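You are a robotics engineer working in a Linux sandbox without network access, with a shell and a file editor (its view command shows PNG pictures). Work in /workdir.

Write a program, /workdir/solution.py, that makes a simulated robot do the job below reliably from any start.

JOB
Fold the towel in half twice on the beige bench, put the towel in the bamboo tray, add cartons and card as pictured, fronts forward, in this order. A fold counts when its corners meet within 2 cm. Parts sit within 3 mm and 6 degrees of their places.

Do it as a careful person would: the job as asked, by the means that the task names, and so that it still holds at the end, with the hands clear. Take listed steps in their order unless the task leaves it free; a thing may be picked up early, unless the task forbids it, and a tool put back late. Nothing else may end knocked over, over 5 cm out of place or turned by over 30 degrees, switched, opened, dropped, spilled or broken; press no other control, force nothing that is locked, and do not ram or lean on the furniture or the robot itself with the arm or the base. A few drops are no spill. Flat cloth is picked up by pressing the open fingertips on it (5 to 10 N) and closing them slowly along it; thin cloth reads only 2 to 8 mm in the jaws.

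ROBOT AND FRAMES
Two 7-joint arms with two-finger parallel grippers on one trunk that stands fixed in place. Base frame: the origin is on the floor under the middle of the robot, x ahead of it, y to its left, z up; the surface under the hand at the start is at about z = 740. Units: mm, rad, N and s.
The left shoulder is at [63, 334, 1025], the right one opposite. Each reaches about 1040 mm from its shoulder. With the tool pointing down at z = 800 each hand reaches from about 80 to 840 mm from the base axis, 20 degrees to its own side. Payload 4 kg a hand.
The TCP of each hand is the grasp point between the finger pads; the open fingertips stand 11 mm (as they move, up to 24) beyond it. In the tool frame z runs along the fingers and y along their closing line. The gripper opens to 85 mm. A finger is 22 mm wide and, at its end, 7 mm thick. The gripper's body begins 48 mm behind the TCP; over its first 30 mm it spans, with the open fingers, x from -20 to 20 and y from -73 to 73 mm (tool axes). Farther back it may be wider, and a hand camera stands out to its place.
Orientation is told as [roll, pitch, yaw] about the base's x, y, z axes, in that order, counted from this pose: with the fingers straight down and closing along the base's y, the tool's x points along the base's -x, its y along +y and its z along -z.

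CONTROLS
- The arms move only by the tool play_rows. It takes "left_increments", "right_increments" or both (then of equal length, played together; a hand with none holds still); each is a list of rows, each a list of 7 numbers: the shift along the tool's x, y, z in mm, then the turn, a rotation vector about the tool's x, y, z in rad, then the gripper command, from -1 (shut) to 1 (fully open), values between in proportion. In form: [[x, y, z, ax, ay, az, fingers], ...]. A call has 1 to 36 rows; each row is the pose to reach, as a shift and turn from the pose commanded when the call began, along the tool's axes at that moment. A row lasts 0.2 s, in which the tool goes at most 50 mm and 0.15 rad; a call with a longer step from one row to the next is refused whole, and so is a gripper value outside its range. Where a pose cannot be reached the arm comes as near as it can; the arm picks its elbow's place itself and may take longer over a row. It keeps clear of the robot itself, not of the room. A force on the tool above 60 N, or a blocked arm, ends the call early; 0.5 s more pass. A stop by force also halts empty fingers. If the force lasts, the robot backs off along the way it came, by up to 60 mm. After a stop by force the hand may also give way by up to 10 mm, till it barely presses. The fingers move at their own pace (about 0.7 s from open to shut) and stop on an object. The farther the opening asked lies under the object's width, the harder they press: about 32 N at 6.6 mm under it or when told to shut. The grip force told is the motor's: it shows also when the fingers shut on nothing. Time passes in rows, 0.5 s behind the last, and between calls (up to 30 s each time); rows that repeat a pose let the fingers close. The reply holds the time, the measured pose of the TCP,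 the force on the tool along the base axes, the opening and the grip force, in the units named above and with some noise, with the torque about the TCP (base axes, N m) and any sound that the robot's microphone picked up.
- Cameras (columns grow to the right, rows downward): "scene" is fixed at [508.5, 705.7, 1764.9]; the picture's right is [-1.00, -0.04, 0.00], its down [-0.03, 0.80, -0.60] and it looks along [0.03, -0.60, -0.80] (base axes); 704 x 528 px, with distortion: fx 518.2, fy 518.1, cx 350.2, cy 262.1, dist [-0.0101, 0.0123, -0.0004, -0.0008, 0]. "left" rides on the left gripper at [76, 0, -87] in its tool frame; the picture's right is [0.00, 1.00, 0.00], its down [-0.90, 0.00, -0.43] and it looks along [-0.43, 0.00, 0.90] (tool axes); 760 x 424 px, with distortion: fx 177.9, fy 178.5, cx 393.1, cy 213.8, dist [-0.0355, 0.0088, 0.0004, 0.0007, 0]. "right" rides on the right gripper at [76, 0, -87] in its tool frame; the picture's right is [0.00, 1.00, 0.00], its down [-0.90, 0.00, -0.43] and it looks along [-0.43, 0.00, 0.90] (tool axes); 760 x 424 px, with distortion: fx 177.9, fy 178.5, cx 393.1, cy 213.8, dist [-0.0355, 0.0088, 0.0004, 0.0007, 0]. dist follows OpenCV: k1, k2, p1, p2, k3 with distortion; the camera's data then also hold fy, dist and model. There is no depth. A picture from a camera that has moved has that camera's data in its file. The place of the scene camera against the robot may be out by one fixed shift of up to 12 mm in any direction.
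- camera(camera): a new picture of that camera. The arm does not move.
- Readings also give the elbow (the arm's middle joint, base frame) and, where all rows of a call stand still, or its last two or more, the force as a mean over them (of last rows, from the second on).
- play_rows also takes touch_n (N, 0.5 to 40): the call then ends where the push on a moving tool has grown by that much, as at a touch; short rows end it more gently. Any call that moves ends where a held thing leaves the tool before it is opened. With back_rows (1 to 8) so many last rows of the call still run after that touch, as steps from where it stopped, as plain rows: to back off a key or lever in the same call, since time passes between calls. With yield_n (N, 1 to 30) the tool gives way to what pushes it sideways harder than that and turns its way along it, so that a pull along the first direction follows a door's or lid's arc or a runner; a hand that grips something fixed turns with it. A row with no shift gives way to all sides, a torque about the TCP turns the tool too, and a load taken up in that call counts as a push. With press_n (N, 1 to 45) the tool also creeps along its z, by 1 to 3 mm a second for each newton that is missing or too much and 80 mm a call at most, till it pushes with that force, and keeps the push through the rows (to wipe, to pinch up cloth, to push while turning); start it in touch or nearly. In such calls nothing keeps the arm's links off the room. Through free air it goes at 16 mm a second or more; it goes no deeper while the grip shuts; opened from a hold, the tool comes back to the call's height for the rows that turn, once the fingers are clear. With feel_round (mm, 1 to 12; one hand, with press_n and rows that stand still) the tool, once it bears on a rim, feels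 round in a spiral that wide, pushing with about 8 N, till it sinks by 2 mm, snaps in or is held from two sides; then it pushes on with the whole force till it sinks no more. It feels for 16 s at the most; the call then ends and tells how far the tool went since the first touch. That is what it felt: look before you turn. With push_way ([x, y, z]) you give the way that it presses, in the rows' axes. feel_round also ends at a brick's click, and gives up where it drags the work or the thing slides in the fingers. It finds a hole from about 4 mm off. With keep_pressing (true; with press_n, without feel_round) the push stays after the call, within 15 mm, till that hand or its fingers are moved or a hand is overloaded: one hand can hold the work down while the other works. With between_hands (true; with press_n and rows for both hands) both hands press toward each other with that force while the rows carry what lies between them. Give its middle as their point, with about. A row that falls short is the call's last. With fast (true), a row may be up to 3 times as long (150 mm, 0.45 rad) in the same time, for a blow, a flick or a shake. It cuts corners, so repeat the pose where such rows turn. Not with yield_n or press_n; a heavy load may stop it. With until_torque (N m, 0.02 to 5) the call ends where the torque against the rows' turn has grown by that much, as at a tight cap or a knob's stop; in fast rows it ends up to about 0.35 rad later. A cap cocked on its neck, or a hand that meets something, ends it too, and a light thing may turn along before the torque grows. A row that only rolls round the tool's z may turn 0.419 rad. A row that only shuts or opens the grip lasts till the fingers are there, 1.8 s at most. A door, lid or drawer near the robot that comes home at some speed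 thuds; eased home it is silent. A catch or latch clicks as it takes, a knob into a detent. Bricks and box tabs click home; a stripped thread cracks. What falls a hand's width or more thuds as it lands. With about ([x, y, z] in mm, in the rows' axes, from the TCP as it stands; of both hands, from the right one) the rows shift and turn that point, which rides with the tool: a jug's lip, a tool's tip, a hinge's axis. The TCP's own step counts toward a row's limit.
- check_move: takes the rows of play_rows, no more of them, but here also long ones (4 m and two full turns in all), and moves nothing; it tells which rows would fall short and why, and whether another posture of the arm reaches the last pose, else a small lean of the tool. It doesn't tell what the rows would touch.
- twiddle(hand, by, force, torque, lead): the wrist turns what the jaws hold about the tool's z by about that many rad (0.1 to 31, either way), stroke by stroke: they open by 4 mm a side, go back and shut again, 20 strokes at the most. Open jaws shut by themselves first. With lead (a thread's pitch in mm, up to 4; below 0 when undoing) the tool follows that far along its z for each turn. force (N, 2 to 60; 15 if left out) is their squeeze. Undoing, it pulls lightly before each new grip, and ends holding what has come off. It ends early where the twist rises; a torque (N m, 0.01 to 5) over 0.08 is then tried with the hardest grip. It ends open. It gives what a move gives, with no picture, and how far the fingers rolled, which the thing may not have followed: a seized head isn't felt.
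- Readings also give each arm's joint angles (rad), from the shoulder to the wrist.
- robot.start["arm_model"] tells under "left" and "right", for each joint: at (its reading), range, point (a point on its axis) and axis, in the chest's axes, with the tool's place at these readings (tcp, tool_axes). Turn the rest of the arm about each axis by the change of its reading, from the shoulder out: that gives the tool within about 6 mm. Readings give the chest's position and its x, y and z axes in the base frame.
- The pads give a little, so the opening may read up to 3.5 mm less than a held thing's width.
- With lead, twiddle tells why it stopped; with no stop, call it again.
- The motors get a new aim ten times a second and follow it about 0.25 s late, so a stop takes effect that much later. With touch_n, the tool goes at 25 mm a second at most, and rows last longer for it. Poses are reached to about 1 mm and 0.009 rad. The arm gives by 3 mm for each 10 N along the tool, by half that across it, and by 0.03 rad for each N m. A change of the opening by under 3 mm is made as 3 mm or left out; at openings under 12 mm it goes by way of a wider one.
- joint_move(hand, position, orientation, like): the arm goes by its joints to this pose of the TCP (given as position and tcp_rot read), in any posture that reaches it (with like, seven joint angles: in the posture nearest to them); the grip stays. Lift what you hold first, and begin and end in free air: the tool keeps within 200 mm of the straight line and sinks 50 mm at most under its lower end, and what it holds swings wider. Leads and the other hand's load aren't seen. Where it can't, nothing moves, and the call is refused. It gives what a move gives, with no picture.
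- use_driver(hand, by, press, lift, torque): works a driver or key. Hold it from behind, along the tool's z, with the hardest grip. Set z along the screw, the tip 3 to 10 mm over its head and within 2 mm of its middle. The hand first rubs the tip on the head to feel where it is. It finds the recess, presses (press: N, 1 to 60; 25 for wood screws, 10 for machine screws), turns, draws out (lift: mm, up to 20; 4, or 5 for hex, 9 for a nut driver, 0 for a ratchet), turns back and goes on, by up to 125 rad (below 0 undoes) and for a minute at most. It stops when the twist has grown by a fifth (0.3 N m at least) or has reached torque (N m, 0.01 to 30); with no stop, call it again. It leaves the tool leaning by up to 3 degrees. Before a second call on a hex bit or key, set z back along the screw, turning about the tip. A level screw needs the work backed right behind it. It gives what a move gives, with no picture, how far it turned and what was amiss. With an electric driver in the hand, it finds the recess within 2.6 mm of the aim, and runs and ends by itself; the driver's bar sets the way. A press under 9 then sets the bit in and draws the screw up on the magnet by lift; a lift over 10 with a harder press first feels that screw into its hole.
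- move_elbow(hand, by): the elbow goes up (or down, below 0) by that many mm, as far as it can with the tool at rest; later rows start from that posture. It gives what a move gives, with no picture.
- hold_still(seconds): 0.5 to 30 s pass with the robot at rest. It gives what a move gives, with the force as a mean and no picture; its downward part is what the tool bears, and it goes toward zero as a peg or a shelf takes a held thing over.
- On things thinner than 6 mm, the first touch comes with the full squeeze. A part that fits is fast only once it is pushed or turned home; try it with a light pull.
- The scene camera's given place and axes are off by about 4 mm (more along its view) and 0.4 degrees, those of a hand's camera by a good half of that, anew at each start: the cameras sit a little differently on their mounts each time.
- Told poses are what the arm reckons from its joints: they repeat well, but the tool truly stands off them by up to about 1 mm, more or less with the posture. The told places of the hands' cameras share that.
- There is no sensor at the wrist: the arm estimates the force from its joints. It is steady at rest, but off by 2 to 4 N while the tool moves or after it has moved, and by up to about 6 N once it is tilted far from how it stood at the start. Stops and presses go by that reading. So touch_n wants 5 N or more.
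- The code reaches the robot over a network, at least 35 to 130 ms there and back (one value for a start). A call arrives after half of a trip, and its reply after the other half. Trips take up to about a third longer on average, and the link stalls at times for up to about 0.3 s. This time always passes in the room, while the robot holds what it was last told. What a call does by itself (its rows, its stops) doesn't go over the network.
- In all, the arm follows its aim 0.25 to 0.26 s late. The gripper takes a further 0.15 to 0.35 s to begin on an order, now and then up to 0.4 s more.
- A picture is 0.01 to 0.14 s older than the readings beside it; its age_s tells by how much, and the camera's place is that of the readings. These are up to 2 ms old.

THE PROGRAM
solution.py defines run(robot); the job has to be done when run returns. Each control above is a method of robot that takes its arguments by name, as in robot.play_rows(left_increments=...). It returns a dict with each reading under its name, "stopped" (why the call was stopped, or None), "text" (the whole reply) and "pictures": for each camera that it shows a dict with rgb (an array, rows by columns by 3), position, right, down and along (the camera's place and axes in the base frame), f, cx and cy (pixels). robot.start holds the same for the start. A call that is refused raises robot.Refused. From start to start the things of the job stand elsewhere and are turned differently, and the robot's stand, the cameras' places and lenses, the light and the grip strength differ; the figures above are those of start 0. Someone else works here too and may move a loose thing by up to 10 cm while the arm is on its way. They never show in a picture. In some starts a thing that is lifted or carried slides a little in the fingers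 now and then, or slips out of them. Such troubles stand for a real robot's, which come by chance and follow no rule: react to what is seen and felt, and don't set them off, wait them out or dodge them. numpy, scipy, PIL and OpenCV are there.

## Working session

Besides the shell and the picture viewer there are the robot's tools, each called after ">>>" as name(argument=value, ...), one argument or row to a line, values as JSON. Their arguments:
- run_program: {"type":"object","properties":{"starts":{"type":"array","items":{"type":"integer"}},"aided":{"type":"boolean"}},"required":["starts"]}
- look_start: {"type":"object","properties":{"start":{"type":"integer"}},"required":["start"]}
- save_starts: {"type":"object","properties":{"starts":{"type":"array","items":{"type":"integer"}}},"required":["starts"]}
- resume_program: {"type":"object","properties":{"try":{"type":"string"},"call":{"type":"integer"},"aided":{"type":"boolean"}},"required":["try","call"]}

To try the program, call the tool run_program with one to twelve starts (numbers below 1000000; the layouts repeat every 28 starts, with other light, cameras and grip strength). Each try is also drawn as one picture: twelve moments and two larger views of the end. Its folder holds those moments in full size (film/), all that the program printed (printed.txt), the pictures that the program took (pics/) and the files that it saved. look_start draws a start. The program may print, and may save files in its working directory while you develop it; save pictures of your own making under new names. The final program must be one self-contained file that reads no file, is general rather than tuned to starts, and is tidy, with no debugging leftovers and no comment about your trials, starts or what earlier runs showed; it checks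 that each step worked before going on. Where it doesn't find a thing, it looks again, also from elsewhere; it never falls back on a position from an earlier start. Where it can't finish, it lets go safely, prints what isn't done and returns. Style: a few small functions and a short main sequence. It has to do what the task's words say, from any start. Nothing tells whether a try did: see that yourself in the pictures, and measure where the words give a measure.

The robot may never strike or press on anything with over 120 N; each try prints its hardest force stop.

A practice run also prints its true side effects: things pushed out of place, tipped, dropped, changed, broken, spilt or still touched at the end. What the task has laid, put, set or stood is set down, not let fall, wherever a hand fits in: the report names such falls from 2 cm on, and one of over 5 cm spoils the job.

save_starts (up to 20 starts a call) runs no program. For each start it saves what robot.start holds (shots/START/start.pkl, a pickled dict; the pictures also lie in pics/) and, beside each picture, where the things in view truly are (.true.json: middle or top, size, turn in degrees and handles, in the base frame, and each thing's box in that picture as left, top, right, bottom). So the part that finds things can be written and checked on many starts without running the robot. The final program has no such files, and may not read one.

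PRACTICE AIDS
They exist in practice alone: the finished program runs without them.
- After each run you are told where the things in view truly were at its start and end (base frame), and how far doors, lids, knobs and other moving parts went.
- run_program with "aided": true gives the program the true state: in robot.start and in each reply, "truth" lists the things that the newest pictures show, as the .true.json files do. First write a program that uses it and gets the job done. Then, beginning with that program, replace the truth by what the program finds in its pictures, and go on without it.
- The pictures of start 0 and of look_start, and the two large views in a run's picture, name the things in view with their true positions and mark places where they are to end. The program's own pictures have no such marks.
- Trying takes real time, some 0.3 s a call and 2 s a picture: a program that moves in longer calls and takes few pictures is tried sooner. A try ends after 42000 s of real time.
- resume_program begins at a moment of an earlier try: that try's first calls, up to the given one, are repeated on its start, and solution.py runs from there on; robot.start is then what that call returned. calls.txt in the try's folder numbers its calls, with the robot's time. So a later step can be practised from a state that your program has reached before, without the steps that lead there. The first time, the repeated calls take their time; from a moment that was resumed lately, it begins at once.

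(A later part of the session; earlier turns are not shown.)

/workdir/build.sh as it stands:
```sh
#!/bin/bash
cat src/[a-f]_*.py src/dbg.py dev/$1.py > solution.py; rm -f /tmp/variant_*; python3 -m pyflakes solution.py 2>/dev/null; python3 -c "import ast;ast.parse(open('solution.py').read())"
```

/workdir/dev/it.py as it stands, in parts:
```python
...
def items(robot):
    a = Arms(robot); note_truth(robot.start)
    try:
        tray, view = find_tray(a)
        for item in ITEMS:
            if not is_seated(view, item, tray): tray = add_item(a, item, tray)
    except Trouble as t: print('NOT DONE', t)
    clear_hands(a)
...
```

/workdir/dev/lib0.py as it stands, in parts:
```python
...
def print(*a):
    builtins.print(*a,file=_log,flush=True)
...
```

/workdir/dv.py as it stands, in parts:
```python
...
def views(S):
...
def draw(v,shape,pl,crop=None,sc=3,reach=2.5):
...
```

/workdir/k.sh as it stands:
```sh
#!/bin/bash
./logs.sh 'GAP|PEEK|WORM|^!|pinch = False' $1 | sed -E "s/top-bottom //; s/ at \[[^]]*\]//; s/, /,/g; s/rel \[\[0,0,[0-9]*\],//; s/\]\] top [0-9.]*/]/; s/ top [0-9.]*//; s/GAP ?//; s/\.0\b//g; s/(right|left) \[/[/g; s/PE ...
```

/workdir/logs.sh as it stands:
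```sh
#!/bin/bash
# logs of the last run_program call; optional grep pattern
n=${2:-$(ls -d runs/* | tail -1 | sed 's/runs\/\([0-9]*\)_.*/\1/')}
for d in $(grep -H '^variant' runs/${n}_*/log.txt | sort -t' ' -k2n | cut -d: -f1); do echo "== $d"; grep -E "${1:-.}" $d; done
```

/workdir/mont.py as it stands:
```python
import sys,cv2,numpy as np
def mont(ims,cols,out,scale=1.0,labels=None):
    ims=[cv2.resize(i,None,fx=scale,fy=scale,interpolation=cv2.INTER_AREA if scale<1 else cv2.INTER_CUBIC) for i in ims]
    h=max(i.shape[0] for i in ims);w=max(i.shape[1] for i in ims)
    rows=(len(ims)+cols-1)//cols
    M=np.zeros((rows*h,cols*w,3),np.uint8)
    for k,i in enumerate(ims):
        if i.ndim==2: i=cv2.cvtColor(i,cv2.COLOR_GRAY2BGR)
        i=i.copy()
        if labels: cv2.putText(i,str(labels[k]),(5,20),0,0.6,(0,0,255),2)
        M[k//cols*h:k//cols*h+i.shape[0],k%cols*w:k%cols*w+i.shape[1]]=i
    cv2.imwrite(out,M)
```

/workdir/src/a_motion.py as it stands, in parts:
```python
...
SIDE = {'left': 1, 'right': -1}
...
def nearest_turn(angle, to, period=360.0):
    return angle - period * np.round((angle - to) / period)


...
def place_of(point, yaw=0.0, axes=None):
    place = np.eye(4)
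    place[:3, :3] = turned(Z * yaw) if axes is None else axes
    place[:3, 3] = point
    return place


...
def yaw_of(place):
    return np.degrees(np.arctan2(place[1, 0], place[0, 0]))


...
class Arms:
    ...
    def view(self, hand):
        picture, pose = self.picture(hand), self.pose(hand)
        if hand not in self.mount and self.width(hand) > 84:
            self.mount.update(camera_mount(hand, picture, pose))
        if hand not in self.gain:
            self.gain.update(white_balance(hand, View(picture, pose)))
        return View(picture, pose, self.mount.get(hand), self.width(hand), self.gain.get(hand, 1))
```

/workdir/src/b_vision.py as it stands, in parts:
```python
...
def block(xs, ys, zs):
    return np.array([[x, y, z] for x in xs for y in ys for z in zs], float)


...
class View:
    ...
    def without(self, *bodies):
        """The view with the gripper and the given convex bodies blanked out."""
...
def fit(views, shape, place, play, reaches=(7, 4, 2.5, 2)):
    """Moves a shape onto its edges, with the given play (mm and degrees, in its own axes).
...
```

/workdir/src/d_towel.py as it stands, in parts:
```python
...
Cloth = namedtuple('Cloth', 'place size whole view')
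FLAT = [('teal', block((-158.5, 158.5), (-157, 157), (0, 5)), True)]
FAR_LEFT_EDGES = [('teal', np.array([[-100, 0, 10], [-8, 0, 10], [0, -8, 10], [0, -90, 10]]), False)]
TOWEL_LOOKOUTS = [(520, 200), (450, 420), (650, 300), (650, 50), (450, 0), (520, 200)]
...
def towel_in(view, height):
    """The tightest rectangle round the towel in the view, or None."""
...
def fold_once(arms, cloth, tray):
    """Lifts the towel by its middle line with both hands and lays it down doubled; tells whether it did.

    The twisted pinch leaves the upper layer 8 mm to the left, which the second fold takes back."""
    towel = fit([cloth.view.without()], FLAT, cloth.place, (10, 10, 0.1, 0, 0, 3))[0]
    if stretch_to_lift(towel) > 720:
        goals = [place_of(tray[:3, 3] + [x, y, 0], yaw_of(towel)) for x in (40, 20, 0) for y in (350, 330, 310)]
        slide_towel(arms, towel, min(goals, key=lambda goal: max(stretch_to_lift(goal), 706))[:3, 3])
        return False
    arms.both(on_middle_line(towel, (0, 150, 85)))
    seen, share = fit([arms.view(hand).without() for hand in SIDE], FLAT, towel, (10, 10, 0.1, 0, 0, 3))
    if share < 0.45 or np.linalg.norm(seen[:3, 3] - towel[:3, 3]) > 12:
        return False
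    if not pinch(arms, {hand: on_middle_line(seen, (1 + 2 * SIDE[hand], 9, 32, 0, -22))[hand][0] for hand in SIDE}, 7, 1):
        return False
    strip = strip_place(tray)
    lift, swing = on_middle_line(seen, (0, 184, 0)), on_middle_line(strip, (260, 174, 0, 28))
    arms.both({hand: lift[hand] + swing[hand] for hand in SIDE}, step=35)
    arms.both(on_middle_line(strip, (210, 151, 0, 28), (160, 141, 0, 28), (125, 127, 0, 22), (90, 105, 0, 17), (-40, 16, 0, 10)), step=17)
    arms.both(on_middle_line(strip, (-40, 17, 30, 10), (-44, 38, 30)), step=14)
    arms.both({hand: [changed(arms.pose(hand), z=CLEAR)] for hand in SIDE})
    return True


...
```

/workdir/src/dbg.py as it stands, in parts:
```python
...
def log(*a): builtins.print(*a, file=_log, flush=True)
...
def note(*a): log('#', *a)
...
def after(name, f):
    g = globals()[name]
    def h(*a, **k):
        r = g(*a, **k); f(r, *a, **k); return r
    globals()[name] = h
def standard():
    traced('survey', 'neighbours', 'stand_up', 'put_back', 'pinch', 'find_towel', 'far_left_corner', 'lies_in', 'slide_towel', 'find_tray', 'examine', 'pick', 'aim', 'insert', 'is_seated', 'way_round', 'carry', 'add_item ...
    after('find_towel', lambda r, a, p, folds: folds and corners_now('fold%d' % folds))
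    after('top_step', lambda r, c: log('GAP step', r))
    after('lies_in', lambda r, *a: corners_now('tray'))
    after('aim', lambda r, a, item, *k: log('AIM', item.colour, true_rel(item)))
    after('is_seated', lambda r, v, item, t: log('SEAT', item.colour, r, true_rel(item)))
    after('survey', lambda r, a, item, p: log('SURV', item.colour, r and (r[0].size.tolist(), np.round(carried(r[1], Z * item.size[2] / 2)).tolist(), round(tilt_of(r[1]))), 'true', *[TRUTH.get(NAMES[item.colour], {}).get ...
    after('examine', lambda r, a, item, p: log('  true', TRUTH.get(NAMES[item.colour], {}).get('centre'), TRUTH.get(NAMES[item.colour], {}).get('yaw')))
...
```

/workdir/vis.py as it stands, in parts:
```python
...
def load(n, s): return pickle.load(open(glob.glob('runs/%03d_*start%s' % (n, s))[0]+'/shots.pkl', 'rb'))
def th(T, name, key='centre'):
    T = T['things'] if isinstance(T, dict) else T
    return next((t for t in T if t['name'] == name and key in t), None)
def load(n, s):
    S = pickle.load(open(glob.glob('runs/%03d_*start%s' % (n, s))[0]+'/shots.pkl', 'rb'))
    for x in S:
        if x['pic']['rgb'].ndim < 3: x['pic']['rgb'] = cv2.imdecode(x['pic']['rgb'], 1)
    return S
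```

>>> run_program(
  starts=[621,622,624,625,626,627,628,629,630,631,632,633],
  aided=true,
)

```text
start 621: the program ran to its end; ended at 151 s after 69 calls; force stops 0; side effects: none; picture: runs/046_start621/film.png
truly, at the start (base frame, mm): towel middle [650.0, 209.0, 743.0], its own corners [[480.0, 353.0, 745.0], [505.0, 40.0, 743.0], [822.0, 67.0, 743.0], [795.0, 379.0, 743.0]], 100% lying open; beige bench top [865.0, 20.0, 740.0], turned -90.0 degrees; bamboo tray top [623.0, -202.0, 745.0], turned -90.0 degrees; price card middle [555.0, -375.0, 776.0], turned 157.0 degrees; small cream carton middle [759.0, -373.0, 785.0], turned 21.0 degrees; large wash carton middle [654.0, -386.0, 807.0], turned -5.0 degrees; price card rest middle [555.0, -375.0, 751.0], turned 157.0 degrees
truly, at the end (base frame, mm): towel middle [622.0, -191.0, 758.0], its own corners [[691.0, -110.0, 748.0], [700.0, -124.0, 766.0], [686.0, -107.0, 760.0], [696.0, -110.0, 753.0]], 25% lying open; beige bench top [865.0, 20.0, 740.0], turned -90.0 degrees; bamboo tray top [623.0, -202.0, 745.0], turned -90.0 degrees; price card middle [555.0, -375.0, 776.0], turned 157.0 degrees; small cream carton middle [759.0, -373.0, 785.0], turned 21.0 degrees; large wash carton middle [654.0, -386.0, 807.0], turned -5.0 degrees; bamboo tray middle [644.0, -202.0, 755.0], turned -90.0 degrees; price card rest middle [555.0, -375.0, 751.0], turned 157.0 degrees

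start 622: the program ran to its end; ended at 126 s after 57 calls; force stops 0; side effects: none; picture: runs/046_start622/film.png
truly, at the start (base frame, mm): towel middle [623.0, 165.0, 743.0], its own corners [[454.0, 309.0, 745.0], [478.0, -4.0, 743.0], [795.0, 23.0, 743.0], [768.0, 335.0, 743.0]], 100% lying open; beige bench top [765.0, 20.0, 740.0], turned -90.0 degrees; bamboo tray top [523.0, -202.0, 745.0], turned -90.0 degrees; price card middle [552.0, -389.0, 776.0], turned 165.0 degrees; small cream carton middle [698.0, -366.0, 785.0], turned -73.0 degrees; large wash carton middle [422.0, -434.0, 807.0], turned -178.0 degrees; price card rest middle [552.0, -389.0, 751.0], turned 165.0 degrees; bamboo tray middle [544.0, -202.0, 755.0], turned -90.0 degrees
truly, at the end (base frame, mm): towel middle [522.0, -201.0, 758.0], its own corners [[592.0, -126.0, 748.0], [594.0, -132.0, 767.0], [594.0, -119.0, 759.0], [599.0, -121.0, 753.0]], 25% lying open; beige bench top [765.0, 20.0, 740.0], turned -90.0 degrees; bamboo tray top [523.0, -202.0, 745.0], turned -90.0 degrees; price card middle [552.0, -389.0, 776.0], turned 165.0 degrees; small cream carton middle [698.0, -366.0, 785.0], turned -73.0 degrees; large wash carton middle [422.0, -434.0, 807.0], turned -178.0 degrees; bamboo tray middle [544.0, -202.0, 755.0], turned -90.0 degrees; price card rest middle [552.0, -389.0, 751.0], turned 165.0 degrees; leaflet middle [925.0, -77.0, 873.0], turned -94.0 degrees

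start 624: the program ran to its end; ended at 160 s after 71 calls; force stops 0; side effects: none; picture: runs/046_start624/film.png
truly, at the start (base frame, mm): towel middle [609.0, 125.0, 743.0], its own corners [[422.0, 245.0, 745.0], [487.0, -62.0, 743.0], [798.0, 7.0, 743.0], [731.0, 312.0, 743.0]], 100% lying open; beige bench top [765.0, -30.0, 740.0], turned -90.0 degrees; bamboo tray top [523.0, -252.0, 745.0], turned -90.0 degrees; price card middle [487.0, -408.0, 776.0], turned 180.0 degrees; small cream carton middle [753.0, -345.0, 785.0], turned -110.0 degrees; large wash carton middle [617.0, -409.0, 807.0], turned -164.0 degrees; price card rest middle [487.0, -408.0, 751.0], turned 180.0 degrees; bamboo tray middle [544.0, -252.0, 755.0], turned -90.0 degrees; header card middle [765.0, -689.0, 841.0], turned 0.0 degrees
truly, at the end (base frame, mm): towel middle [522.0, -250.0, 758.0], its own corners [[595.0, -174.0, 748.0], [598.0, -184.0, 766.0], [593.0, -170.0, 759.0], [599.0, -173.0, 754.0]], 25% lying open; beige bench top [765.0, -30.0, 740.0], turned -90.0 degrees; bamboo tray top [523.0, -252.0, 745.0], turned -90.0 degrees; price card middle [487.0, -408.0, 776.0], turned 180.0 degrees; small cream carton middle [753.0, -345.0, 785.0], turned -110.0 degrees; large wash carton middle [617.0, -409.0, 807.0], turned -164.0 degrees; bamboo tray middle [544.0, -252.0, 755.0], turned -90.0 degrees; price card rest middle [487.0, -408.0, 751.0], turned 180.0 degrees

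start 625: the program ran to its end; ended at 139 s after 61 calls; force stops 0; side effects: none; picture: runs/046_start625/film.png
truly, at the start (base frame, mm): towel middle [494.0, 117.0, 743.0], its own corners [[324.0, 260.0, 745.0], [350.0, -53.0, 743.0], [667.0, -24.0, 743.0], [638.0, 288.0, 743.0]], 100% lying open; beige bench top [665.0, -80.0, 740.0], turned -90.0 degrees; bamboo tray top [423.0, -302.0, 745.0], turned -90.0 degrees; price card middle [330.0, -455.0, 776.0], turned -166.0 degrees; small cream carton middle [513.0, -485.0, 785.0], turned -134.0 degrees; large wash carton middle [638.0, -426.0, 807.0], turned 122.0 degrees; price card rest middle [330.0, -455.0, 751.0], turned -166.0 degrees; header card middle [665.0, -739.0, 841.0], turned 0.0 degrees; bamboo tray middle [444.0, -302.0, 755.0], turned -90.0 degrees; card rest middle [665.0, -760.0, 755.0], turned 0.0 degrees; new bud box middle [580.0, -885.0, 778.0], turned -86.0 degrees
truly, at the end (base frame, mm): towel middle [428.0, -299.0, 759.0], its own corners [[500.0, -225.0, 748.0], [502.0, -230.0, 768.0], [498.0, -218.0, 759.0], [504.0, -221.0, 753.0]], 25% lying open; beige bench top [665.0, -80.0, 740.0], turned -90.0 degrees; bamboo tray top [423.0, -302.0, 745.0], turned -90.0 degrees; price card middle [330.0, -455.0, 776.0], turned -166.0 degrees; small cream carton middle [513.0, -485.0, 785.0], turned -134.0 degrees; large wash carton middle [638.0, -426.0, 807.0], turned 122.0 degrees; bamboo tray middle [444.0, -302.0, 755.0], turned -90.0 degrees; price card rest middle [330.0, -455.0, 751.0], turned -166.0 degrees

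start 626: the program ran to its end; ended at 147 s after 68 calls; force stops 0; side effects: none; picture: runs/046_start626/film.png
truly, at the start (base frame, mm): towel middle [507.0, 238.0, 743.0], its own corners [[329.0, 371.0, 745.0], [373.0, 60.0, 743.0], [687.0, 107.0, 743.0], [641.0, 416.0, 743.0]], 100% lying open; beige bench top [665.0, 120.0, 740.0], turned -90.0 degrees; bamboo tray top [423.0, -102.0, 745.0], turned -90.0 degrees; price card middle [335.0, -291.0, 776.0], turned 174.0 degrees; small cream carton middle [667.0, -275.0, 785.0], turned 3.0 degrees; large wash carton middle [585.0, -337.0, 807.0], turned 108.0 degrees; header card middle [665.0, -539.0, 841.0], turned 0.0 degrees; price card rest middle [335.0, -291.0, 751.0], turned 174.0 degrees; bamboo tray middle [444.0, -102.0, 755.0], turned -90.0 degrees; card rest middle [665.0, -560.0, 755.0], turned 0.0 degrees; new bud box middle [580.0, -685.0, 778.0], turned -86.0 degrees; new bud box middle [668.0, -685.0, 778.0], turned 93.0 degrees; leaflet middle [868.0, -73.0, 873.0], turned -83.0 degrees
truly, at the end (base frame, mm): towel middle [420.0, -100.0, 760.0], its own corners [[489.0, -27.0, 748.0], [497.0, -38.0, 767.0], [496.0, -25.0, 759.0], [499.0, -26.0, 752.0]], 23% lying open; beige bench top [665.0, 120.0, 740.0], turned -90.0 degrees; bamboo tray top [423.0, -102.0, 745.0], turned -90.0 degrees; price card middle [335.0, -291.0, 776.0], turned 174.0 degrees; small cream carton middle [667.0, -275.0, 785.0], turned 3.0 degrees; large wash carton middle [585.0, -337.0, 807.0], turned 108.0 degrees; bamboo tray middle [444.0, -102.0, 755.0], turned -90.0 degrees; price card rest middle [335.0, -291.0, 751.0], turned 174.0 degrees

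start 627: the program ran to its end; ended at 143 s after 58 calls; force stops 0; side effects: none; picture: runs/046_start627/film.png
truly, at the start (base frame, mm): towel middle [515.0, 68.0, 743.0], its own corners [[356.0, 223.0, 745.0], [359.0, -91.0, 743.0], [677.0, -85.0, 743.0], [672.0, 227.0, 743.0]], 100% lying open; beige bench top [715.0, -80.0, 740.0], turned -90.0 degrees; bamboo tray top [473.0, -302.0, 745.0], turned -90.0 degrees; price card middle [369.0, -469.0, 776.0], turned 176.0 degrees; small cream carton middle [708.0, -384.0, 785.0], turned 146.0 degrees; large wash carton middle [447.0, -531.0, 807.0], turned -180.0 degrees; price card rest middle [369.0, -469.0, 751.0], turned 176.0 degrees; bamboo tray middle [494.0, -302.0, 755.0], turned -90.0 degrees; header card middle [715.0, -739.0, 841.0], turned 0.0 degrees
truly, at the end (base frame, mm): towel middle [472.0, -304.0, 759.0], its own corners [[541.0, -233.0, 748.0], [543.0, -231.0, 767.0], [548.0, -228.0, 759.0], [551.0, -229.0, 752.0]], 25% lying open; bamboo tray top [473.0, -302.0, 745.0], turned -90.0 degrees; price card middle [369.0, -469.0, 776.0], turned 176.0 degrees; small cream carton middle [708.0, -384.0, 785.0], turned 146.0 degrees; large wash carton middle [447.0, -531.0, 807.0], turned -180.0 degrees; bamboo tray middle [494.0, -302.0, 755.0], turned -90.0 degrees; price card rest middle [369.0, -469.0, 751.0], turned 176.0 degrees; leaflet middle [898.0, -297.0, 873.0], turned -92.0 degrees

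start 628: the program ran to its end; ended at 139 s after 57 calls; force stops 0; side effects: none; picture: runs/046_start628/film.png
truly, at the start (base frame, mm): towel middle [494.0, 146.0, 743.0], its own corners [[363.0, 326.0, 745.0], [312.0, 16.0, 743.0], [626.0, -33.0, 743.0], [675.0, 276.0, 743.0]], 100% lying open; beige bench top [665.0, -30.0, 740.0], turned -90.0 degrees; bamboo tray top [423.0, -252.0, 745.0], turned -90.0 degrees; price card middle [341.0, -418.0, 776.0], turned -166.0 degrees; small cream carton middle [630.0, -483.0, 785.0], turned 64.0 degrees; large wash carton middle [448.0, -439.0, 807.0], turned 95.0 degrees; price card rest middle [341.0, -418.0, 751.0], turned -166.0 degrees; leaflet middle [803.0, -136.0, 873.0], turned -89.0 degrees; bamboo tray middle [444.0, -252.0, 755.0], turned -90.0 degrees; header card middle [665.0, -689.0, 841.0], turned 0.0 degrees
truly, at the end (base frame, mm): towel middle [426.0, -252.0, 758.0], its own corners [[496.0, -174.0, 748.0], [500.0, -184.0, 767.0], [496.0, -172.0, 760.0], [502.0, -174.0, 753.0]], 25% lying open; beige bench top [665.0, -30.0, 740.0], turned -90.0 degrees; bamboo tray top [423.0, -252.0, 745.0], turned -90.0 degrees; price card middle [341.0, -418.0, 776.0], turned -166.0 degrees; small cream carton middle [630.0, -483.0, 785.0], turned 64.0 degrees; large wash carton middle [448.0, -439.0, 807.0], turned 95.0 degrees; bamboo tray middle [443.0, -252.0, 755.0], turned -90.0 degrees; price card rest middle [341.0, -418.0, 751.0], turned -166.0 degrees; leaflet middle [803.0, -136.0, 873.0], turned -89.0 degrees

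start 629: the program ran to its end; ended at 134 s after 57 calls; force stops 0; side effects: none; picture: runs/046_start629/film.png
truly, at the start (base frame, mm): towel middle [494.0, 181.0, 743.0], its own corners [[353.0, 353.0, 745.0], [321.0, 41.0, 743.0], [638.0, 10.0, 743.0], [668.0, 322.0, 743.0]], 100% lying open; beige bench top [665.0, 70.0, 740.0], turned -90.0 degrees; bamboo tray top [423.0, -152.0, 745.0], turned -90.0 degrees; price card middle [344.0, -312.0, 776.0], turned -177.0 degrees; small cream carton middle [633.0, -309.0, 785.0], turned -91.0 degrees; large wash carton middle [457.0, -330.0, 807.0], turned 172.0 degrees; price card rest middle [344.0, -312.0, 751.0], turned -177.0 degrees; header card middle [665.0, -589.0, 841.0], turned 0.0 degrees; bamboo tray middle [444.0, -152.0, 755.0], turned -90.0 degrees; card rest middle [665.0, -610.0, 755.0], turned 0.0 degrees; new bud box middle [580.0, -735.0, 778.0], turned -86.0 degrees
truly, at the end (base frame, mm): towel middle [423.0, -149.0, 758.0], its own corners [[497.0, -73.0, 748.0], [496.0, -84.0, 767.0], [500.0, -74.0, 759.0], [501.0, -72.0, 753.0]], 25% lying open; beige bench top [665.0, 70.0, 740.0], turned -90.0 degrees; bamboo tray top [423.0, -152.0, 745.0], turned -90.0 degrees; price card middle [344.0, -312.0, 776.0], turned -177.0 degrees; small cream carton middle [633.0, -309.0, 785.0], turned -91.0 degrees; large wash carton middle [457.0, -330.0, 807.0], turned 172.0 degrees; bamboo tray middle [444.0, -152.0, 755.0], turned -90.0 degrees; price card rest middle [344.0, -312.0, 751.0], turned -177.0 degrees

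start 630: the program ran to its end; ended at 144 s after 75 calls; force stops 0; side effects: none; picture: runs/046_start630/film.png
truly, at the start (base frame, mm): towel middle [747.0, 225.0, 743.0], its own corners [[573.0, 363.0, 745.0], [608.0, 51.0, 743.0], [923.0, 89.0, 743.0], [887.0, 399.0, 743.0]], 100% lying open; beige bench top [865.0, 70.0, 740.0], turned -90.0 degrees; bamboo tray top [623.0, -152.0, 745.0], turned -90.0 degrees; price card middle [521.0, -297.0, 776.0], turned -176.0 degrees; small cream carton middle [690.0, -330.0, 785.0], turned 152.0 degrees; large wash carton middle [504.0, -381.0, 807.0], turned 176.0 degrees; price card rest middle [521.0, -297.0, 751.0], turned -176.0 degrees; bamboo tray middle [644.0, -152.0, 755.0], turned -90.0 degrees
truly, at the end (base frame, mm): towel middle [639.0, 203.0, 743.0], its own corners [[465.0, 343.0, 745.0], [500.0, 27.0, 743.0], [815.0, 67.0, 743.0], [780.0, 377.0, 743.0]], 100% lying open; beige bench top [865.0, 70.0, 740.0], turned -90.0 degrees; bamboo tray top [623.0, -152.0, 745.0], turned -90.0 degrees; price card middle [521.0, -297.0, 776.0], turned -176.0 degrees; small cream carton middle [690.0, -330.0, 785.0], turned 152.0 degrees; large wash carton middle [504.0, -381.0, 807.0], turned 176.0 degrees; price card rest middle [521.0, -297.0, 751.0], turned -176.0 degrees
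NOT DONE the towel was not pinched up

start 631: the program ran to its end; ended at 138 s after 61 calls; force stops 0; side effects: none; picture: runs/046_start631/film.png
truly, at the start (base frame, mm): towel middle [677.0, 185.0, 743.0], its own corners [[532.0, 354.0, 745.0], [508.0, 41.0, 743.0], [825.0, 18.0, 743.0], [847.0, 330.0, 743.0]], 100% lying open; beige bench top [865.0, 20.0, 740.0], turned -90.0 degrees; bamboo tray top [623.0, -202.0, 745.0], turned -90.0 degrees; price card middle [544.0, -380.0, 776.0], turned -177.0 degrees; small cream carton middle [765.0, -378.0, 785.0], turned -124.0 degrees; large wash carton middle [665.0, -380.0, 807.0], turned -45.0 degrees
truly, at the end (base frame, mm): towel middle [620.0, -200.0, 758.0], its own corners [[693.0, -125.0, 748.0], [698.0, -137.0, 767.0], [695.0, -122.0, 759.0], [698.0, -123.0, 753.0]], 25% lying open; beige bench top [865.0, 20.0, 740.0], turned -90.0 degrees; bamboo tray top [623.0, -202.0, 745.0], turned -90.0 degrees; price card middle [544.0, -380.0, 776.0], turned -177.0 degrees; small cream carton middle [765.0, -378.0, 785.0], turned -124.0 degrees; large wash carton middle [665.0, -380.0, 807.0], turned -45.0 degrees; bamboo tray middle [644.0, -202.0, 755.0], turned -90.0 degrees; price card rest middle [544.0, -380.0, 751.0], turned -177.0 degrees

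start 632: the program ran to its end; ended at 128 s after 58 calls; force stops 0; side effects: none; picture: runs/046_start632/film.png
truly, at the start (base frame, mm): towel middle [487.0, 307.0, 743.0], its own corners [[293.0, 415.0, 745.0], [377.0, 113.0, 743.0], [683.0, 201.0, 743.0], [597.0, 501.0, 743.0]], 100% lying open; beige bench top [665.0, 120.0, 740.0], turned -90.0 degrees; bamboo tray top [423.0, -102.0, 745.0], turned -90.0 degrees; price card middle [314.0, -299.0, 776.0], turned 179.0 degrees; small cream carton middle [660.0, -176.0, 785.0], turned -142.0 degrees; large wash carton middle [526.0, -267.0, 807.0], turned 1.0 degrees; price card rest middle [314.0, -299.0, 751.0], turned 179.0 degrees; bamboo tray middle [444.0, -102.0, 755.0], turned -90.0 degrees; header card middle [665.0, -539.0, 841.0], turned 0.0 degrees
truly, at the end (base frame, mm): towel middle [422.0, -98.0, 759.0], its own corners [[493.0, -22.0, 748.0], [497.0, -33.0, 767.0], [498.0, -21.0, 759.0], [500.0, -22.0, 753.0]], 25% lying open; beige bench top [665.0, 120.0, 740.0], turned -90.0 degrees; bamboo tray top [423.0, -102.0, 745.0], turned -90.0 degrees; price card middle [314.0, -299.0, 776.0], turned 179.0 degrees; small cream carton middle [660.0, -176.0, 785.0], turned -142.0 degrees; large wash carton middle [526.0, -267.0, 807.0], turned 1.0 degrees; bamboo tray middle [444.0, -102.0, 755.0], turned -90.0 degrees; price card rest middle [314.0, -299.0, 751.0], turned 179.0 degrees

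start 633: the program ran to its end; ended at 133 s after 59 calls; force stops 0; side effects: none; picture: runs/046_start633/film.png
truly, at the start (base frame, mm): towel middle [606.0, 210.0, 743.0], its own corners [[485.0, 396.0, 745.0], [419.0, 89.0, 743.0], [730.0, 25.0, 743.0], [794.0, 331.0, 743.0]], 100% lying open; beige bench top [765.0, 70.0, 740.0], turned -90.0 degrees; bamboo tray top [523.0, -152.0, 745.0], turned -90.0 degrees; price card middle [428.0, -338.0, 776.0], turned 175.0 degrees; small cream carton middle [555.0, -330.0, 785.0], turned 86.0 degrees; large wash carton middle [639.0, -322.0, 807.0], turned 101.0 degrees; new bud box middle [680.0, -735.0, 778.0], turned -86.0 degrees; bamboo tray middle [544.0, -152.0, 755.0], turned -90.0 degrees
truly, at the end (base frame, mm): towel middle [522.0, -149.0, 759.0], its own corners [[594.0, -72.0, 748.0], [595.0, -82.0, 767.0], [594.0, -69.0, 759.0], [598.0, -72.0, 753.0]], 25% lying open; beige bench top [765.0, 70.0, 740.0], turned -90.0 degrees; bamboo tray top [523.0, -152.0, 745.0], turned -90.0 degrees; price card middle [428.0, -338.0, 776.0], turned 175.0 degrees; small cream carton middle [555.0, -330.0, 785.0], turned 86.0 degrees; large wash carton middle [639.0, -322.0, 807.0], turned 101.0 degrees; bamboo tray middle [544.0, -152.0, 755.0], turned -90.0 degrees; price card rest middle [428.0, -338.0, 751.0], turned 175.0 degrees; leaflet middle [926.0, -24.0, 873.0], turned -75.0 degrees
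```

```bash
cd /workdir && ./k.sh 046 | sed -E 's/(step [0-9]+ )\1+/\1/g'; head -n 8 runs/046_start621/log.txt | cut -c1-200
```

```text
632 1 [5,8,7] [7,7,4] fold2 12 [7,-3,24],[2,8,14],[8,7,7] step 10 tray 12 [4,-11,27],[5,1,19],[7,0,13] 
624 1 [3,9,7] [3,8,5] fold2 18 [2,-8,21],[-5,9,14],[2,8,8] step 17 fold2 15 [3,-4,21],[-5,9,14],[3,8,8] step 13 tray 15 [3,-10,26],[-2,4,19],[4,1,14] 
621 1 [3,9,7] [4,8,5] fold2 26 [4,-6,21],[-12,14,14],[5,8,8] step 18 fold2 17 [3,1,21],[-10,12,14],[5,8,8] step 10 tray 22 [9,-14,26],[-5,3,20],[5,0,13] 
629 1 [5,7,7] [4,7,5] fold2 14 [0,-6,22],[0,4,14],[4,7,8] step 10 tray 13 [-1,-11,27],[3,-1,19],[4,1,13] 
633 1 [5,8,7] [6,7,5] fold2 12 [2,-1,22],[-2,10,14],[6,7,8] step 11 tray 13 [1,-10,27],[0,3,19],[4,0,13] 
631 1 [5,8,7] [3,9,5] fold2 15 [3,-7,22],[-2,7,14],[4,8,8] step 14 tray 15 [5,-12,27],[2,3,19],[5,2,13] 
628 1 [4,9,7] [4,9,5] fold2 17 [0,4,25],[-9,15,15],[4,9,8] step 9 tray 13 [4,-10,27],[0,2,20],[6,0,13] 
625 1 [5,8,7] [5,6,5] fold2 16 [1,5,25],[-7,14,15],[5,7,8] step 7 tray 13 [2,-5,28],[-2,7,19],[4,4,13] 
626 1 [4,4,7] [10,4,4] fold2 16 [8,-11,22],[4,4,14],[10,4,7] step 15 fold2 12 [10,-6,22],[5,4,14],[11,5,7] step 9 tray 14 [8,-11,27],[7,2,19],[10,1,12] 
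630 ! fold_towel the towel was not pinched up ! NOT DONE the towel was not pinched up 
627 1 [5,7,7] [5,9,5] fold2 13 [-6,7,23],[-5,12,15],[5,9,8] step 3 tray 11 [2,2,27],[7,5,19],[10,4,12] 
622 1 [6,8,7] [6,9,4] fold2 12 [4,-1,24],[-1,10,14],[6,8,7] step 12 tray 13 [2,-6,27],[2,7,19],[7,5,13] 
variant 2
# par 0
  [1] l [374,39,1021,0,0,0] e=[0.0,-0.2,0.0,0.0,0.0,0.0] F=[0.1,0.3,0.2] w=85.1 ff=0.1 q7=2.2 q3=-0.5 []  
  [5] l [400,541,1039,0,0,0] e=[0.0,0.7,-0.6,0.1,-0.2,-0.1] F=[-1.4,-0.5,0.7] w=85.1 ff=0.1 q7=3.1 q3=-1.5 []  
  [11] r [416,-350,1089,0,0,0] e=[0.0,-0.1,0.0,0.0,0.0,0.0] F=[-0.3,-0.2,0.9] w=85.1 ff=0.2 q7=2.5 q3=1.4 []  
  [13] r [401,-499,1040,0,0,0] e=[0.9,1.1,-0.3,0.1,-0.0,0.1] F=[-0.7,-0.2,2.6] w=85.1 ff=0.1 q7=2.7 q3=1.3 []  
  [22] r [481,-329,1040,-90,0,0] e=[0.9,0.8,0.1,-0.0,0.1,0.3] F=[-2.6,-1.1,1.2] w=85.1 ff=0.0 q7=1.5 q3=-0.1 []  
  pic 0 right view:lookout
```

```bash
cd /workdir && sed -E 's/ e=\[[^]]*\]//g; s/ ff=[0-9.]*//g' runs/046_start630/log.txt | tail -n +7 | cut -c1-170 | head -70
```

```text
  [21] r [481,-330,1039,-90,0,0] F=[0.0,0.9,0.7] w=85.3 q7=1.5 q3=-0.2 []  
  pic 0 right view:lookout
  [24] r [641,-212,970,-90,0,0] F=[-2.0,-1.0,0.3] w=85.3 q7=1.3 q3=-0.2 []  
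  pic 1 right view:lookout
> find_tray = (<621.4,-151.0,740.1|-0.1>,)
  [27] l [692,367,1010,90,-22,0] F=[0.1,1.1,-0.5] w=85.3 q7=1.7 q3=-0.2 []  
  pic 2 left view:find_towel
> find_towel = <750.6,221.8,740.0|7.4>[326.0,323.0]
  [31] l [632,197,828,12,0,0] F=[0.5,1.1,1.7] w=59.2 q7=2.6 q3=-0.3 []  
  [32] l [633,197,768,12,0,0] F=[1.2,0.9,1.3] w=59.2 q7=2.5 q3=-0.2 []  
  [34] l [633,197,763,12,0,0] F=[0.5,1.1,5.1] w=59.6 q7=2.5 q3=-0.2 ['press_n', 'push_way']  
  [37] l [526,174,763,12,0,0] F=[2.1,0.5,6.9] w=59.6 q7=2.4 q3=-0.2 ['press_n', 'push_way']  
  [38] l [525,174,913,12,0,0] F=[0.6,0.0,1.3] w=59.2 q7=2.5 q3=-0.3 []  
> slide_towel = None
  [41] r [398,-500,1039,-90,0,0] F=[-0.1,1.0,-0.4] w=85.3 q7=2.0 q3=-0.1 []  
  [45] l [708,360,1010,90,-22,0] F=[1.0,0.7,0.5] w=83.2 q7=1.7 q3=-0.1 []  
  pic 3 left view:find_towel
> find_towel = <640.6,199.6,740.0|7.0>[325.0,325.0]
  [49] l [628,322,906,97,-22,-3] F=[2.0,0.9,-1.4] w=83.2 q7=1.8 q3=-0.1 | r [658,74,906,-83,22,3] F=[-0.5,0.4,0.9] w=85.3 q7=1.2 q3=-0.3 []  
  pic 4 left view:fold_once
  pic 5 right view:fold_once
  [53] r [400,-502,1036,-83,22,2] F=[-0.7,-1.1,-0.9] w=85.3 q7=2.4 q3=-0.2 []  
  [56] l [640,347,1010,90,-22,0] F=[0.6,-0.4,-0.9] w=83.2 q7=1.8 q3=-0.1 []  
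  pic 6 left view:find_towel
> find_towel = <641.1,199.6,740.0|6.9>[325.0,324.0]
  [61] l [627,324,904,97,-22,-2] F=[0.1,0.4,-1.3] w=83.2 q7=1.8 q3=-0.1 | r [658,72,902,-83,21,3] F=[-0.2,-0.3,-1.8] w=85.3 q7=1.2 q3=-0.3 []  
  pic 7 left view:fold_once
  pic 8 right view:fold_once
  [66] r [400,-499,1038,-83,21,3] F=[0.0,2.0,-0.2] w=85.3 q7=2.3 q3=-0.2 []  
  [70] l [640,347,1011,90,-22,0] F=[1.7,1.2,-1.1] w=83.2 q7=1.8 q3=-0.1 []  
  pic 9 left view:find_towel
> find_towel = <640.8,200.0,740.0|6.9>[325.0,324.0]
  [74] l [627,323,904,97,-22,-2] F=[0.1,0.1,-1.1] w=83.2 q7=1.8 q3=-0.1 | r [656,74,902,-83,21,3] F=[0.7,0.5,1.4] w=85.3 q7=1.2 q3=-0.3 []  
  pic 10 left view:fold_once
  pic 11 right view:fold_once
  [79] r [402,-501,1038,-83,22,3] F=[1.1,0.3,-0.3] w=85.3 q7=2.3 q3=-0.2 []  
  [83] l [640,347,1010,90,-22,0] F=[1.2,0.0,-0.1] w=83.2 q7=1.8 q3=-0.1 []  
  pic 12 left view:find_towel
> find_towel = <641.1,199.9,740.0|7.0>[325.0,324.0]
  [86] l [628,323,904,97,-22,-2] F=[1.3,0.6,-0.6] w=83.2 q7=1.8 q3=-0.1 | r [657,74,906,-83,21,3] F=[-1.0,-1.4,1.5] w=85.3 q7=1.2 q3=-0.3 []  
  pic 13 left view:fold_once
  pic 14 right view:fold_once
  [91] r [402,-501,1034,-83,22,3] F=[2.0,-0.6,1.1] w=85.3 q7=2.4 q3=-0.2 []  
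  [95] l [640,348,1010,90,-22,0] F=[0.5,0.1,-0.5] w=83.2 q7=1.8 q3=-0.1 []  
  pic 15 left view:find_towel
> find_towel = <641.6,199.6,740.0|6.9>[325.0,325.0]
  [100] l [628,323,904,97,-22,-2] F=[0.1,0.1,-0.5] w=83.2 q7=1.8 q3=-0.1 | r [661,72,906,-83,22,3] F=[1.0,-0.3,0.9] w=85.3 q7=1.2 q3=-0.3 []  
  pic 16 left view:fold_once
  pic 17 right view:fold_once
  [105] r [400,-499,1038,-83,22,3] F=[-2.8,-0.8,1.9] w=85.3 q7=2.3 q3=-0.2 []  
  [109] l [641,346,1011,90,-22,0] F=[0.0,0.1,-0.1] w=83.2 q7=1.8 q3=-0.2 []  
  pic 18 left view:find_towel
> find_towel = <641.3,199.9,740.0|6.9>[325.0,324.0]
  [112] l [627,324,904,97,-22,-2] F=[1.6,0.6,-0.3] w=83.2 q7=1.8 q3=-0.1 | r [660,74,903,-83,22,3] F=[1.1,-0.2,1.5] w=85.3 q7=1.2 q3=-0.3 []  
  pic 19 left view:fold_once
  pic 20 right view:fold_once
  [118] r [400,-501,1039,-83,22,3] F=[-1.5,-0.9,-1.9] w=85.3 q7=2.4 q3=-0.2 []  
  [122] l [641,348,1011,90,-22,0] F=[1.4,-0.2,-1.3] w=83.2 q7=1.8 q3=-0.1 []  
  pic 21 left view:find_towel
> find_towel = <641.0,199.8,740.0|6.9>[325.0,324.0]
  [125] l [628,324,904,97,-22,-3] F=[0.5,1.7,-0.6] w=83.2 q7=1.8 q3=-0.1 | r [657,74,905,-83,22,3] F=[0.0,0.1,0.3] w=85.3 q7=1.2 q3=-0.3 []  
  pic 22 left view:fold_once
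  pic 23 right view:fold_once
  [130] r [399,-501,1037,-83,22,3] F=[0.8,0.2,0.1] w=85.3 q7=2.3 q3=-0.2 []  
  [133] l [641,347,1011,90,-22,0] F=[2.1,0.3,0.2] w=83.2 q7=1.8 q3=-0.1 []  
  pic 24 left view:find_towel
> find_towel = <641.1,200.0,740.0|6.9>[325.0,324.0]
  [137] l [626,326,904,97,-22,-2] F=[0.6,-0.3,0.0] w=83.2 q7=1.8 q3=-0.1 | r [656,78,904,-83,22,3] F=[0.6,0.4,0.6] w=85.3 q7=1.2 q3=-0.3 []  
  pic 25 left view:fold_once
  pic 26 right view:fold_once
```

```bash
cd /workdir && cat > t_z.py <<'E'
from dv import *
S=load(46,630); print(views(S))
for k in (3,6,9):
    c=towel_in(S[k]['v'],5); t,sh=fit([c.view.without()], FLAT, c.place, (10, 10, 0.1, 0, 0, 3))
    vs=[S[k+1]['v'].without(),S[k+2]['v'].without()]
    s,sh2=fit(vs, FLAT, t, (10, 10, 0.1, 0, 0, 3)); print(t[:3,3],yaw_of(t),sh,s[:3,3],yaw_of(s),sh2,[ (lambda r:(r[0][:2,3],round(r[1],2)))(fit([v],FLAT,t,(10,10,.1,0,0,3))) for v in vs], th(S[k]['truth'],'towel')['own_corners'])
cv2.imwrite('v/a.png',np.vstack([draw(v,FLAT,s,(0,0,760,424),sc=1.3) for v in vs]))
E
python3 t_z.py
```

```text
{'right': array([ 72.82,   2.67, -88.43]), 'left': array([ 76.89,  -0.34, -87.14])}
[642.42 198.64 740.03] 6.89197248602994 0.6041666666666666 [638.76 201.55 740.04] 6.44359337447915 0.4 [(array([644.  , 198.77]), np.float64(0.56)), (array([637.92, 206.62]), np.float64(0.62))] [[465.0, 343.0, 745.0], [500.0, 27.0, 743.0], [815.0, 67.0, 743.0], [780.0, 377.0, 743.0]]
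[642.76 198.56 740.03] 7.025590561864528 0.6354166666666666 [638.67 201.45 740.03] 6.528100770905407 0.38596491228070173 [(array([643.91, 199.08]), np.float64(0.59)), (array([637.67, 205.45]), np.float64(0.64))] [[465.0, 343.0, 745.0], [500.0, 27.0, 743.0], [815.0, 67.0, 743.0], [780.0, 377.0, 743.0]]
[642.43 198.9  740.03] 6.996442219293641 0.6458333333333334 [638.78 202.5  740.03] 6.227613970117496 0.40350877192982454 [(array([643.68, 198.71]), np.float64(0.57)), (array([638.28, 202.48]), np.float64(0.51))] [[465.0, 343.0, 745.0], [500.0, 27.0, 743.0], [815.0, 67.0, 743.0], [780.0, 377.0, 743.0]]
```

View /workdir/v/a.png

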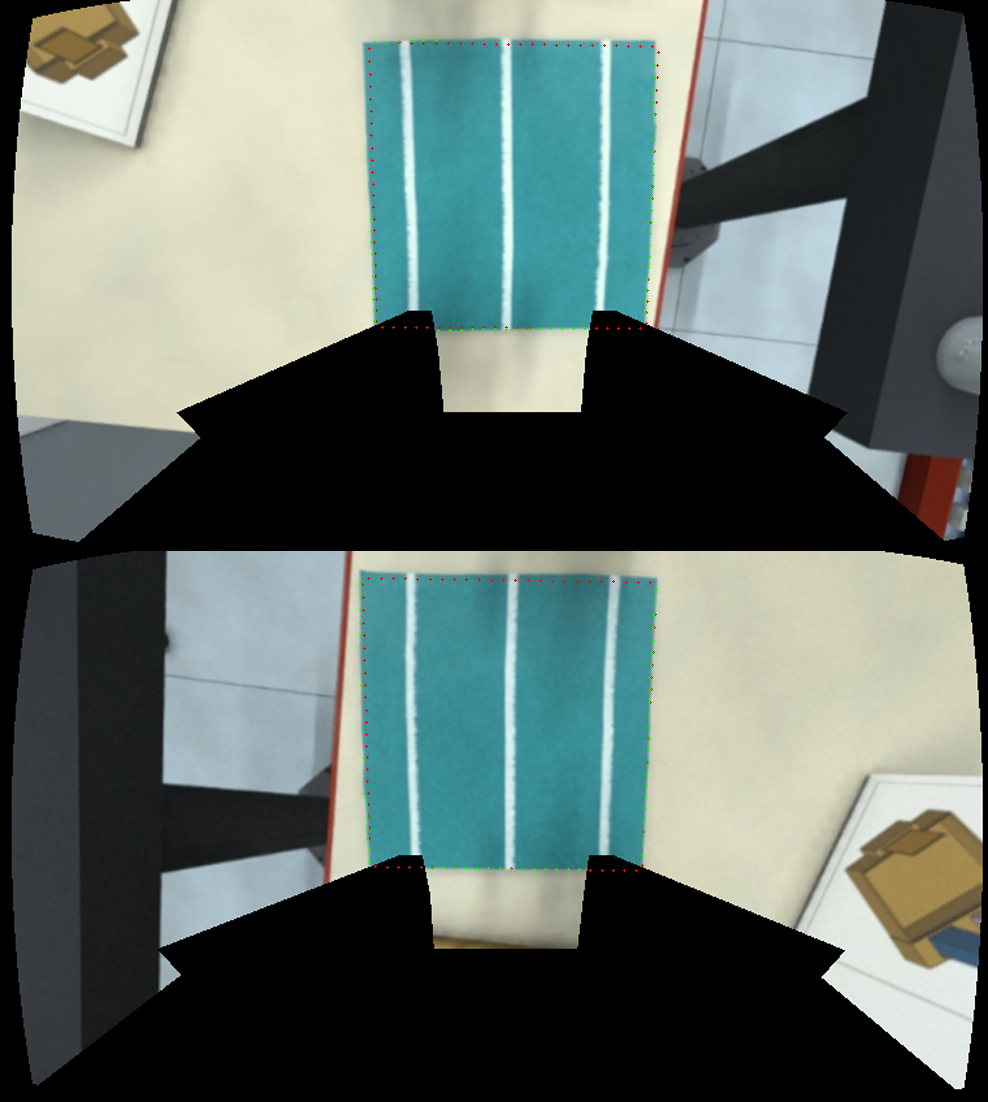

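```bash
cd /workdir && cat > t_z.py <<'E'
from dv import *
import glob
from multiprocessing import Pool
def one(d):
    n=int(d.split('/')[1][:3]); s=d.split('start')[1]
    try: S=load(n,s)
    except Exception: return []
    ks=[k for k,x in enumerate(S) if 'fold_once' in x['tag'] and x['cam']=='left'][:1]
    if not ks: return []
    views(S[:ks[0]+2]); out=[]
    for k in ks:
        c=towel_in(S[k-1]['v'],5); t,sh=fit([c.view.without()], FLAT, c.place, (10, 10, 0.1, 0, 0, 3))
        vs=[S[k]['v'].without(),S[k+1]['v'].without()]
        j,sh2=fit(vs, FLAT, t, (10, 10, 0.1, 0, 0, 3))
        m=[towel_in(S[k+i]['v'],5) for i in (0,1)]
        O=np.array(th(S[k]['truth'],'towel')['own_corners'],float).mean(0)
        e=[fit([v],FLAT,t,(10,10,.1,0,0,3))[0][:2,3] for v in vs]
        out.append([n,int(s),sh,sh2,*(j[:2,3]-O[:2]),*(np.mean(e,0)-O[:2]),*((m[0].place[:2,3]+m[1].place[:2,3])/2-O[:2]),*[np.linalg.norm((q.place-t)[:2,3]) for q in m],np.linalg.norm((j-t)[:2,3])])
    return out
R=np.array(sum(Pool(6).map(one,sorted(sum([glob.glob('runs/%03d_*'%n) for n in (31,32,33,40,41,42,43,44,45,46)],[]))),[]))
print(len(R)); print('share1, share2, joint xy, mean xy, mask xy, mask dist l r, joint dist'); print(np.percentile(R[:,2:],[0,2,10,50,90,98,100],axis=0)); print(R[:,2:].std(0)); print(R[np.argsort(R[:,3])[:5]])
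E
python3 t_z.py
```

```text
109
share1, share2, joint xy, mean xy, mask xy, mask dist l r, joint dist
[[  0.6    0.4  -12.    -3.5  -12.28  -3.33  -2.95  -3.19   0.34   0.25   0.21]
 [  0.71   0.48  -2.01  -2.77  -2.    -2.5   -2.2   -2.74   0.44   0.64   0.26]
 [  0.9    0.55  -1.46  -1.96  -1.03  -1.94  -1.94  -1.92   0.61   1.07   0.47]
 [  0.98   0.68  -0.35  -1.04  -0.19  -0.59  -1.02  -1.03   1.11   2.55   1.13]
 [  1.     0.84   0.62  -0.07   0.86   0.69  -0.17  -0.08   1.69   4.24   2.19]
 [  1.     0.87   1.87   0.58   1.67   1.46   0.5    0.85   2.23   5.62   3.33]
 [  1.     0.92   3.45   0.89   2.11   2.03   0.78   1.93  10.58  12.3    4.68]]
[0.07 0.11 1.46 0.83 1.4  1.03 0.72 0.83 0.99 1.58 0.8 ]
[[ 46.   630.     0.6    0.4   -1.24  -1.95   0.96  -0.81  -1.13  -1.1    2.65   7.82   4.68]
 [ 31.    51.     0.94   0.47  -0.49  -3.5    0.66  -0.85  -0.39  -1.31   1.53   3.1    1.19]
 [ 43.   592.     0.7    0.48   1.63  -1.09   0.36  -2.09  -0.11  -1.73   2.25   5.13   4.53]
 [ 43.   602.     0.71   0.49 -12.    -0.83 -12.28   1.73  -0.69   1.93  10.58  12.3    0.47]
 [ 33.   569.     0.98   0.51   0.19  -0.99  -0.08   0.7   -1.7   -0.35   1.55   2.64   0.46]]
```

```bash
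cd /workdir && python3 - <<'E'
s=open('t_z.py').read()
s=s.replace("out.append([n,int(s),sh,sh2,","Q=np.array(th(S[k]['truth'],'towel')['own_corners'],float); u=(Q[3]-Q[0])+(Q[2]-Q[1]); w=(Q[0]-Q[1])+(Q[3]-Q[2]); ty=nearest_turn((np.degrees(np.arctan2(u[1],u[0]))+np.degrees(np.arctan2(-w[0],w[1])))/2,0,90)\n        out.append([n,int(s),ty,yaw_of(j)-ty,np.mean([yaw_of(q.place) for q in m])-ty,yaw_of(c.place)-ty,*(c.place[:2,3]-O[:2]),*[np.linalg.norm((q.place-c.place)[:2,3]) for q in m]]); continue\n        out.append([n,int(s),sh,sh2,")
exec(s)
E
```

```text
109
share1, share2, joint xy, mean xy, mask xy, mask dist l r, joint dist
[[-11.86  -0.5   -0.82  -0.41  -3.33  -4.61   0.     0.32]
 [-11.86  -0.26  -0.41  -0.39  -2.44  -3.98   0.1    0.45]
 [ -5.64  -0.15   0.01  -0.1   -2.01  -3.24   0.23   1.17]
 [  5.74   0.15   0.34   0.35  -0.15  -1.77   0.75   2.63]
 [ 15.69   0.37   0.69   0.68   1.23  -0.2    1.36   4.15]
 [ 18.2    0.61   0.81   0.85   1.94   0.65   1.68   5.38]
 [ 18.86   1.39   0.88   1.17   2.46   1.09   1.92   5.94]]
[8.   0.24 0.29 0.32 1.12 1.13 0.43 1.21]
[[ 31.    58.    18.18  -0.5   -0.15   0.26  -0.9   -2.55   0.24   1.18]
 [ 46.   627.     0.82  -0.37  -0.82  -0.2   -3.33   1.09   1.92   3.33]
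 [ 31.    41.    -5.64  -0.27   0.33  -0.14  -0.37  -0.45   1.46   1.54]
 [ 42.   590.    18.21  -0.24   0.02   0.08  -0.1   -2.04   0.65   2.01]
 [ 42.   583.     2.14  -0.24   0.05   0.46  -1.13  -1.98   0.55   2.77]]
```

```bash
cd /workdir && python3 - <<'E'
def sub(f,a,b):
    s=open(f).read(); assert s.count(a)==1,(f,a); open(f,'w').write(s.replace(a,b))
f='src/d_towel.py'
sub(f,"FLAT = [('teal', block((-158.5, 158.5), (-157, 157), (0, 5)), True)]\n","")
sub(f,"    towel = fit([cloth.view.without()], FLAT, cloth.place, (10, 10, 0.1, 0, 0, 3))[0]\n","    towel = cloth.place\n")
sub(f,"""    seen, share = fit([arms.view(hand).without() for hand in SIDE], FLAT, towel, (10, 10, 0.1, 0, 0, 3))
    if share < 0.45 or np.linalg.norm(seen[:3, 3] - towel[:3, 3]) > 12:
        return False
""","""    sights = [towel_in(arms.view(hand), 5) for hand in SIDE]
    if any(sight is None or np.linalg.norm((sight.place - towel)[:3, 3]) > 18 for sight in sights):
        return False
    seen = place_of(np.mean([sight.place[:3, 3] for sight in sights], axis=0),
                    np.mean([nearest_turn(yaw_of(sight.place), yaw_of(towel), 90) for sight in sights]))
""")
sub(f,"(1 + 2 * SIDE[hand], 9, 32, 0, -22)","(1.7 + 2.4 * SIDE[hand], 9, 32, 0, -22)")
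f='src/e_items.py'
s=open(f).read(); s=''.join(l for l in s.splitlines(True) if not l.lstrip().startswith('note(')); open(f,'w').write(s)
sub('src/dbg.py',"def standard():\n",'''def _fits():
    import sys
    g, last = fit, []
    def h(views, shape, place, *a, **k):
        r = g(views, shape, place, *a, **k); last.append((r[1], np.linalg.norm((r[0] - place)[:3, 3]))); return r
    globals()['fit'] = h
    for n in ('camera_mount', 'tray_in', 'standing', 'far_left_corner', 'pick', 'seen_in_hand', 'is_seated', 'survey'):
        def wrap(f, n=n):
            def w(*a, **k):
                i = len(last); who = sys._getframe(1).f_code.co_name
                try: return f(*a, **k)
                finally:
                    if last[i:]: log('FIT', n + (':' + who if n in ('tray_in', 'seen_in_hand') else '') + ''.join(':' + x.colour for x in a if isinstance(x, Item)), '%.2f %.1f' % max(last[i:]))
            return w
        globals()[n] = wrap(globals()[n])
_fits()
def standard():
''')
sub('src/dbg.py',"    after('lies_in'","    after('front_scores', lambda r, v, item, *k: log('FIT front:' + item.colour, '%.2f 0' % np.diff(np.sort(r))[-1]))\n    after('lies_in'")
E
cat > fits.py <<'E'
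import sys,glob,collections,numpy as np
D=collections.defaultdict(list)
for n in sys.argv[1:]:
    for f in glob.glob('runs/%s_*/log.txt'%n):
        for l in open(f):
            if l.startswith('FIT'): _,k,s,d=l.split(); D[k].append((float(s),float(d),f.split('start')[1].split('/')[0]))
for k,v in sorted(D.items()):
    v.sort(); print('%-28s n=%3d med %.2f low'%(k,len(v),v[len(v)//2][0]),' '.join('%.2f@%s'%(a,c) for a,b,c in v[:4]),'| moved max %.1f'%max(b for a,b,c in v))
E
./build.sh full
```

```text
(no output)
```

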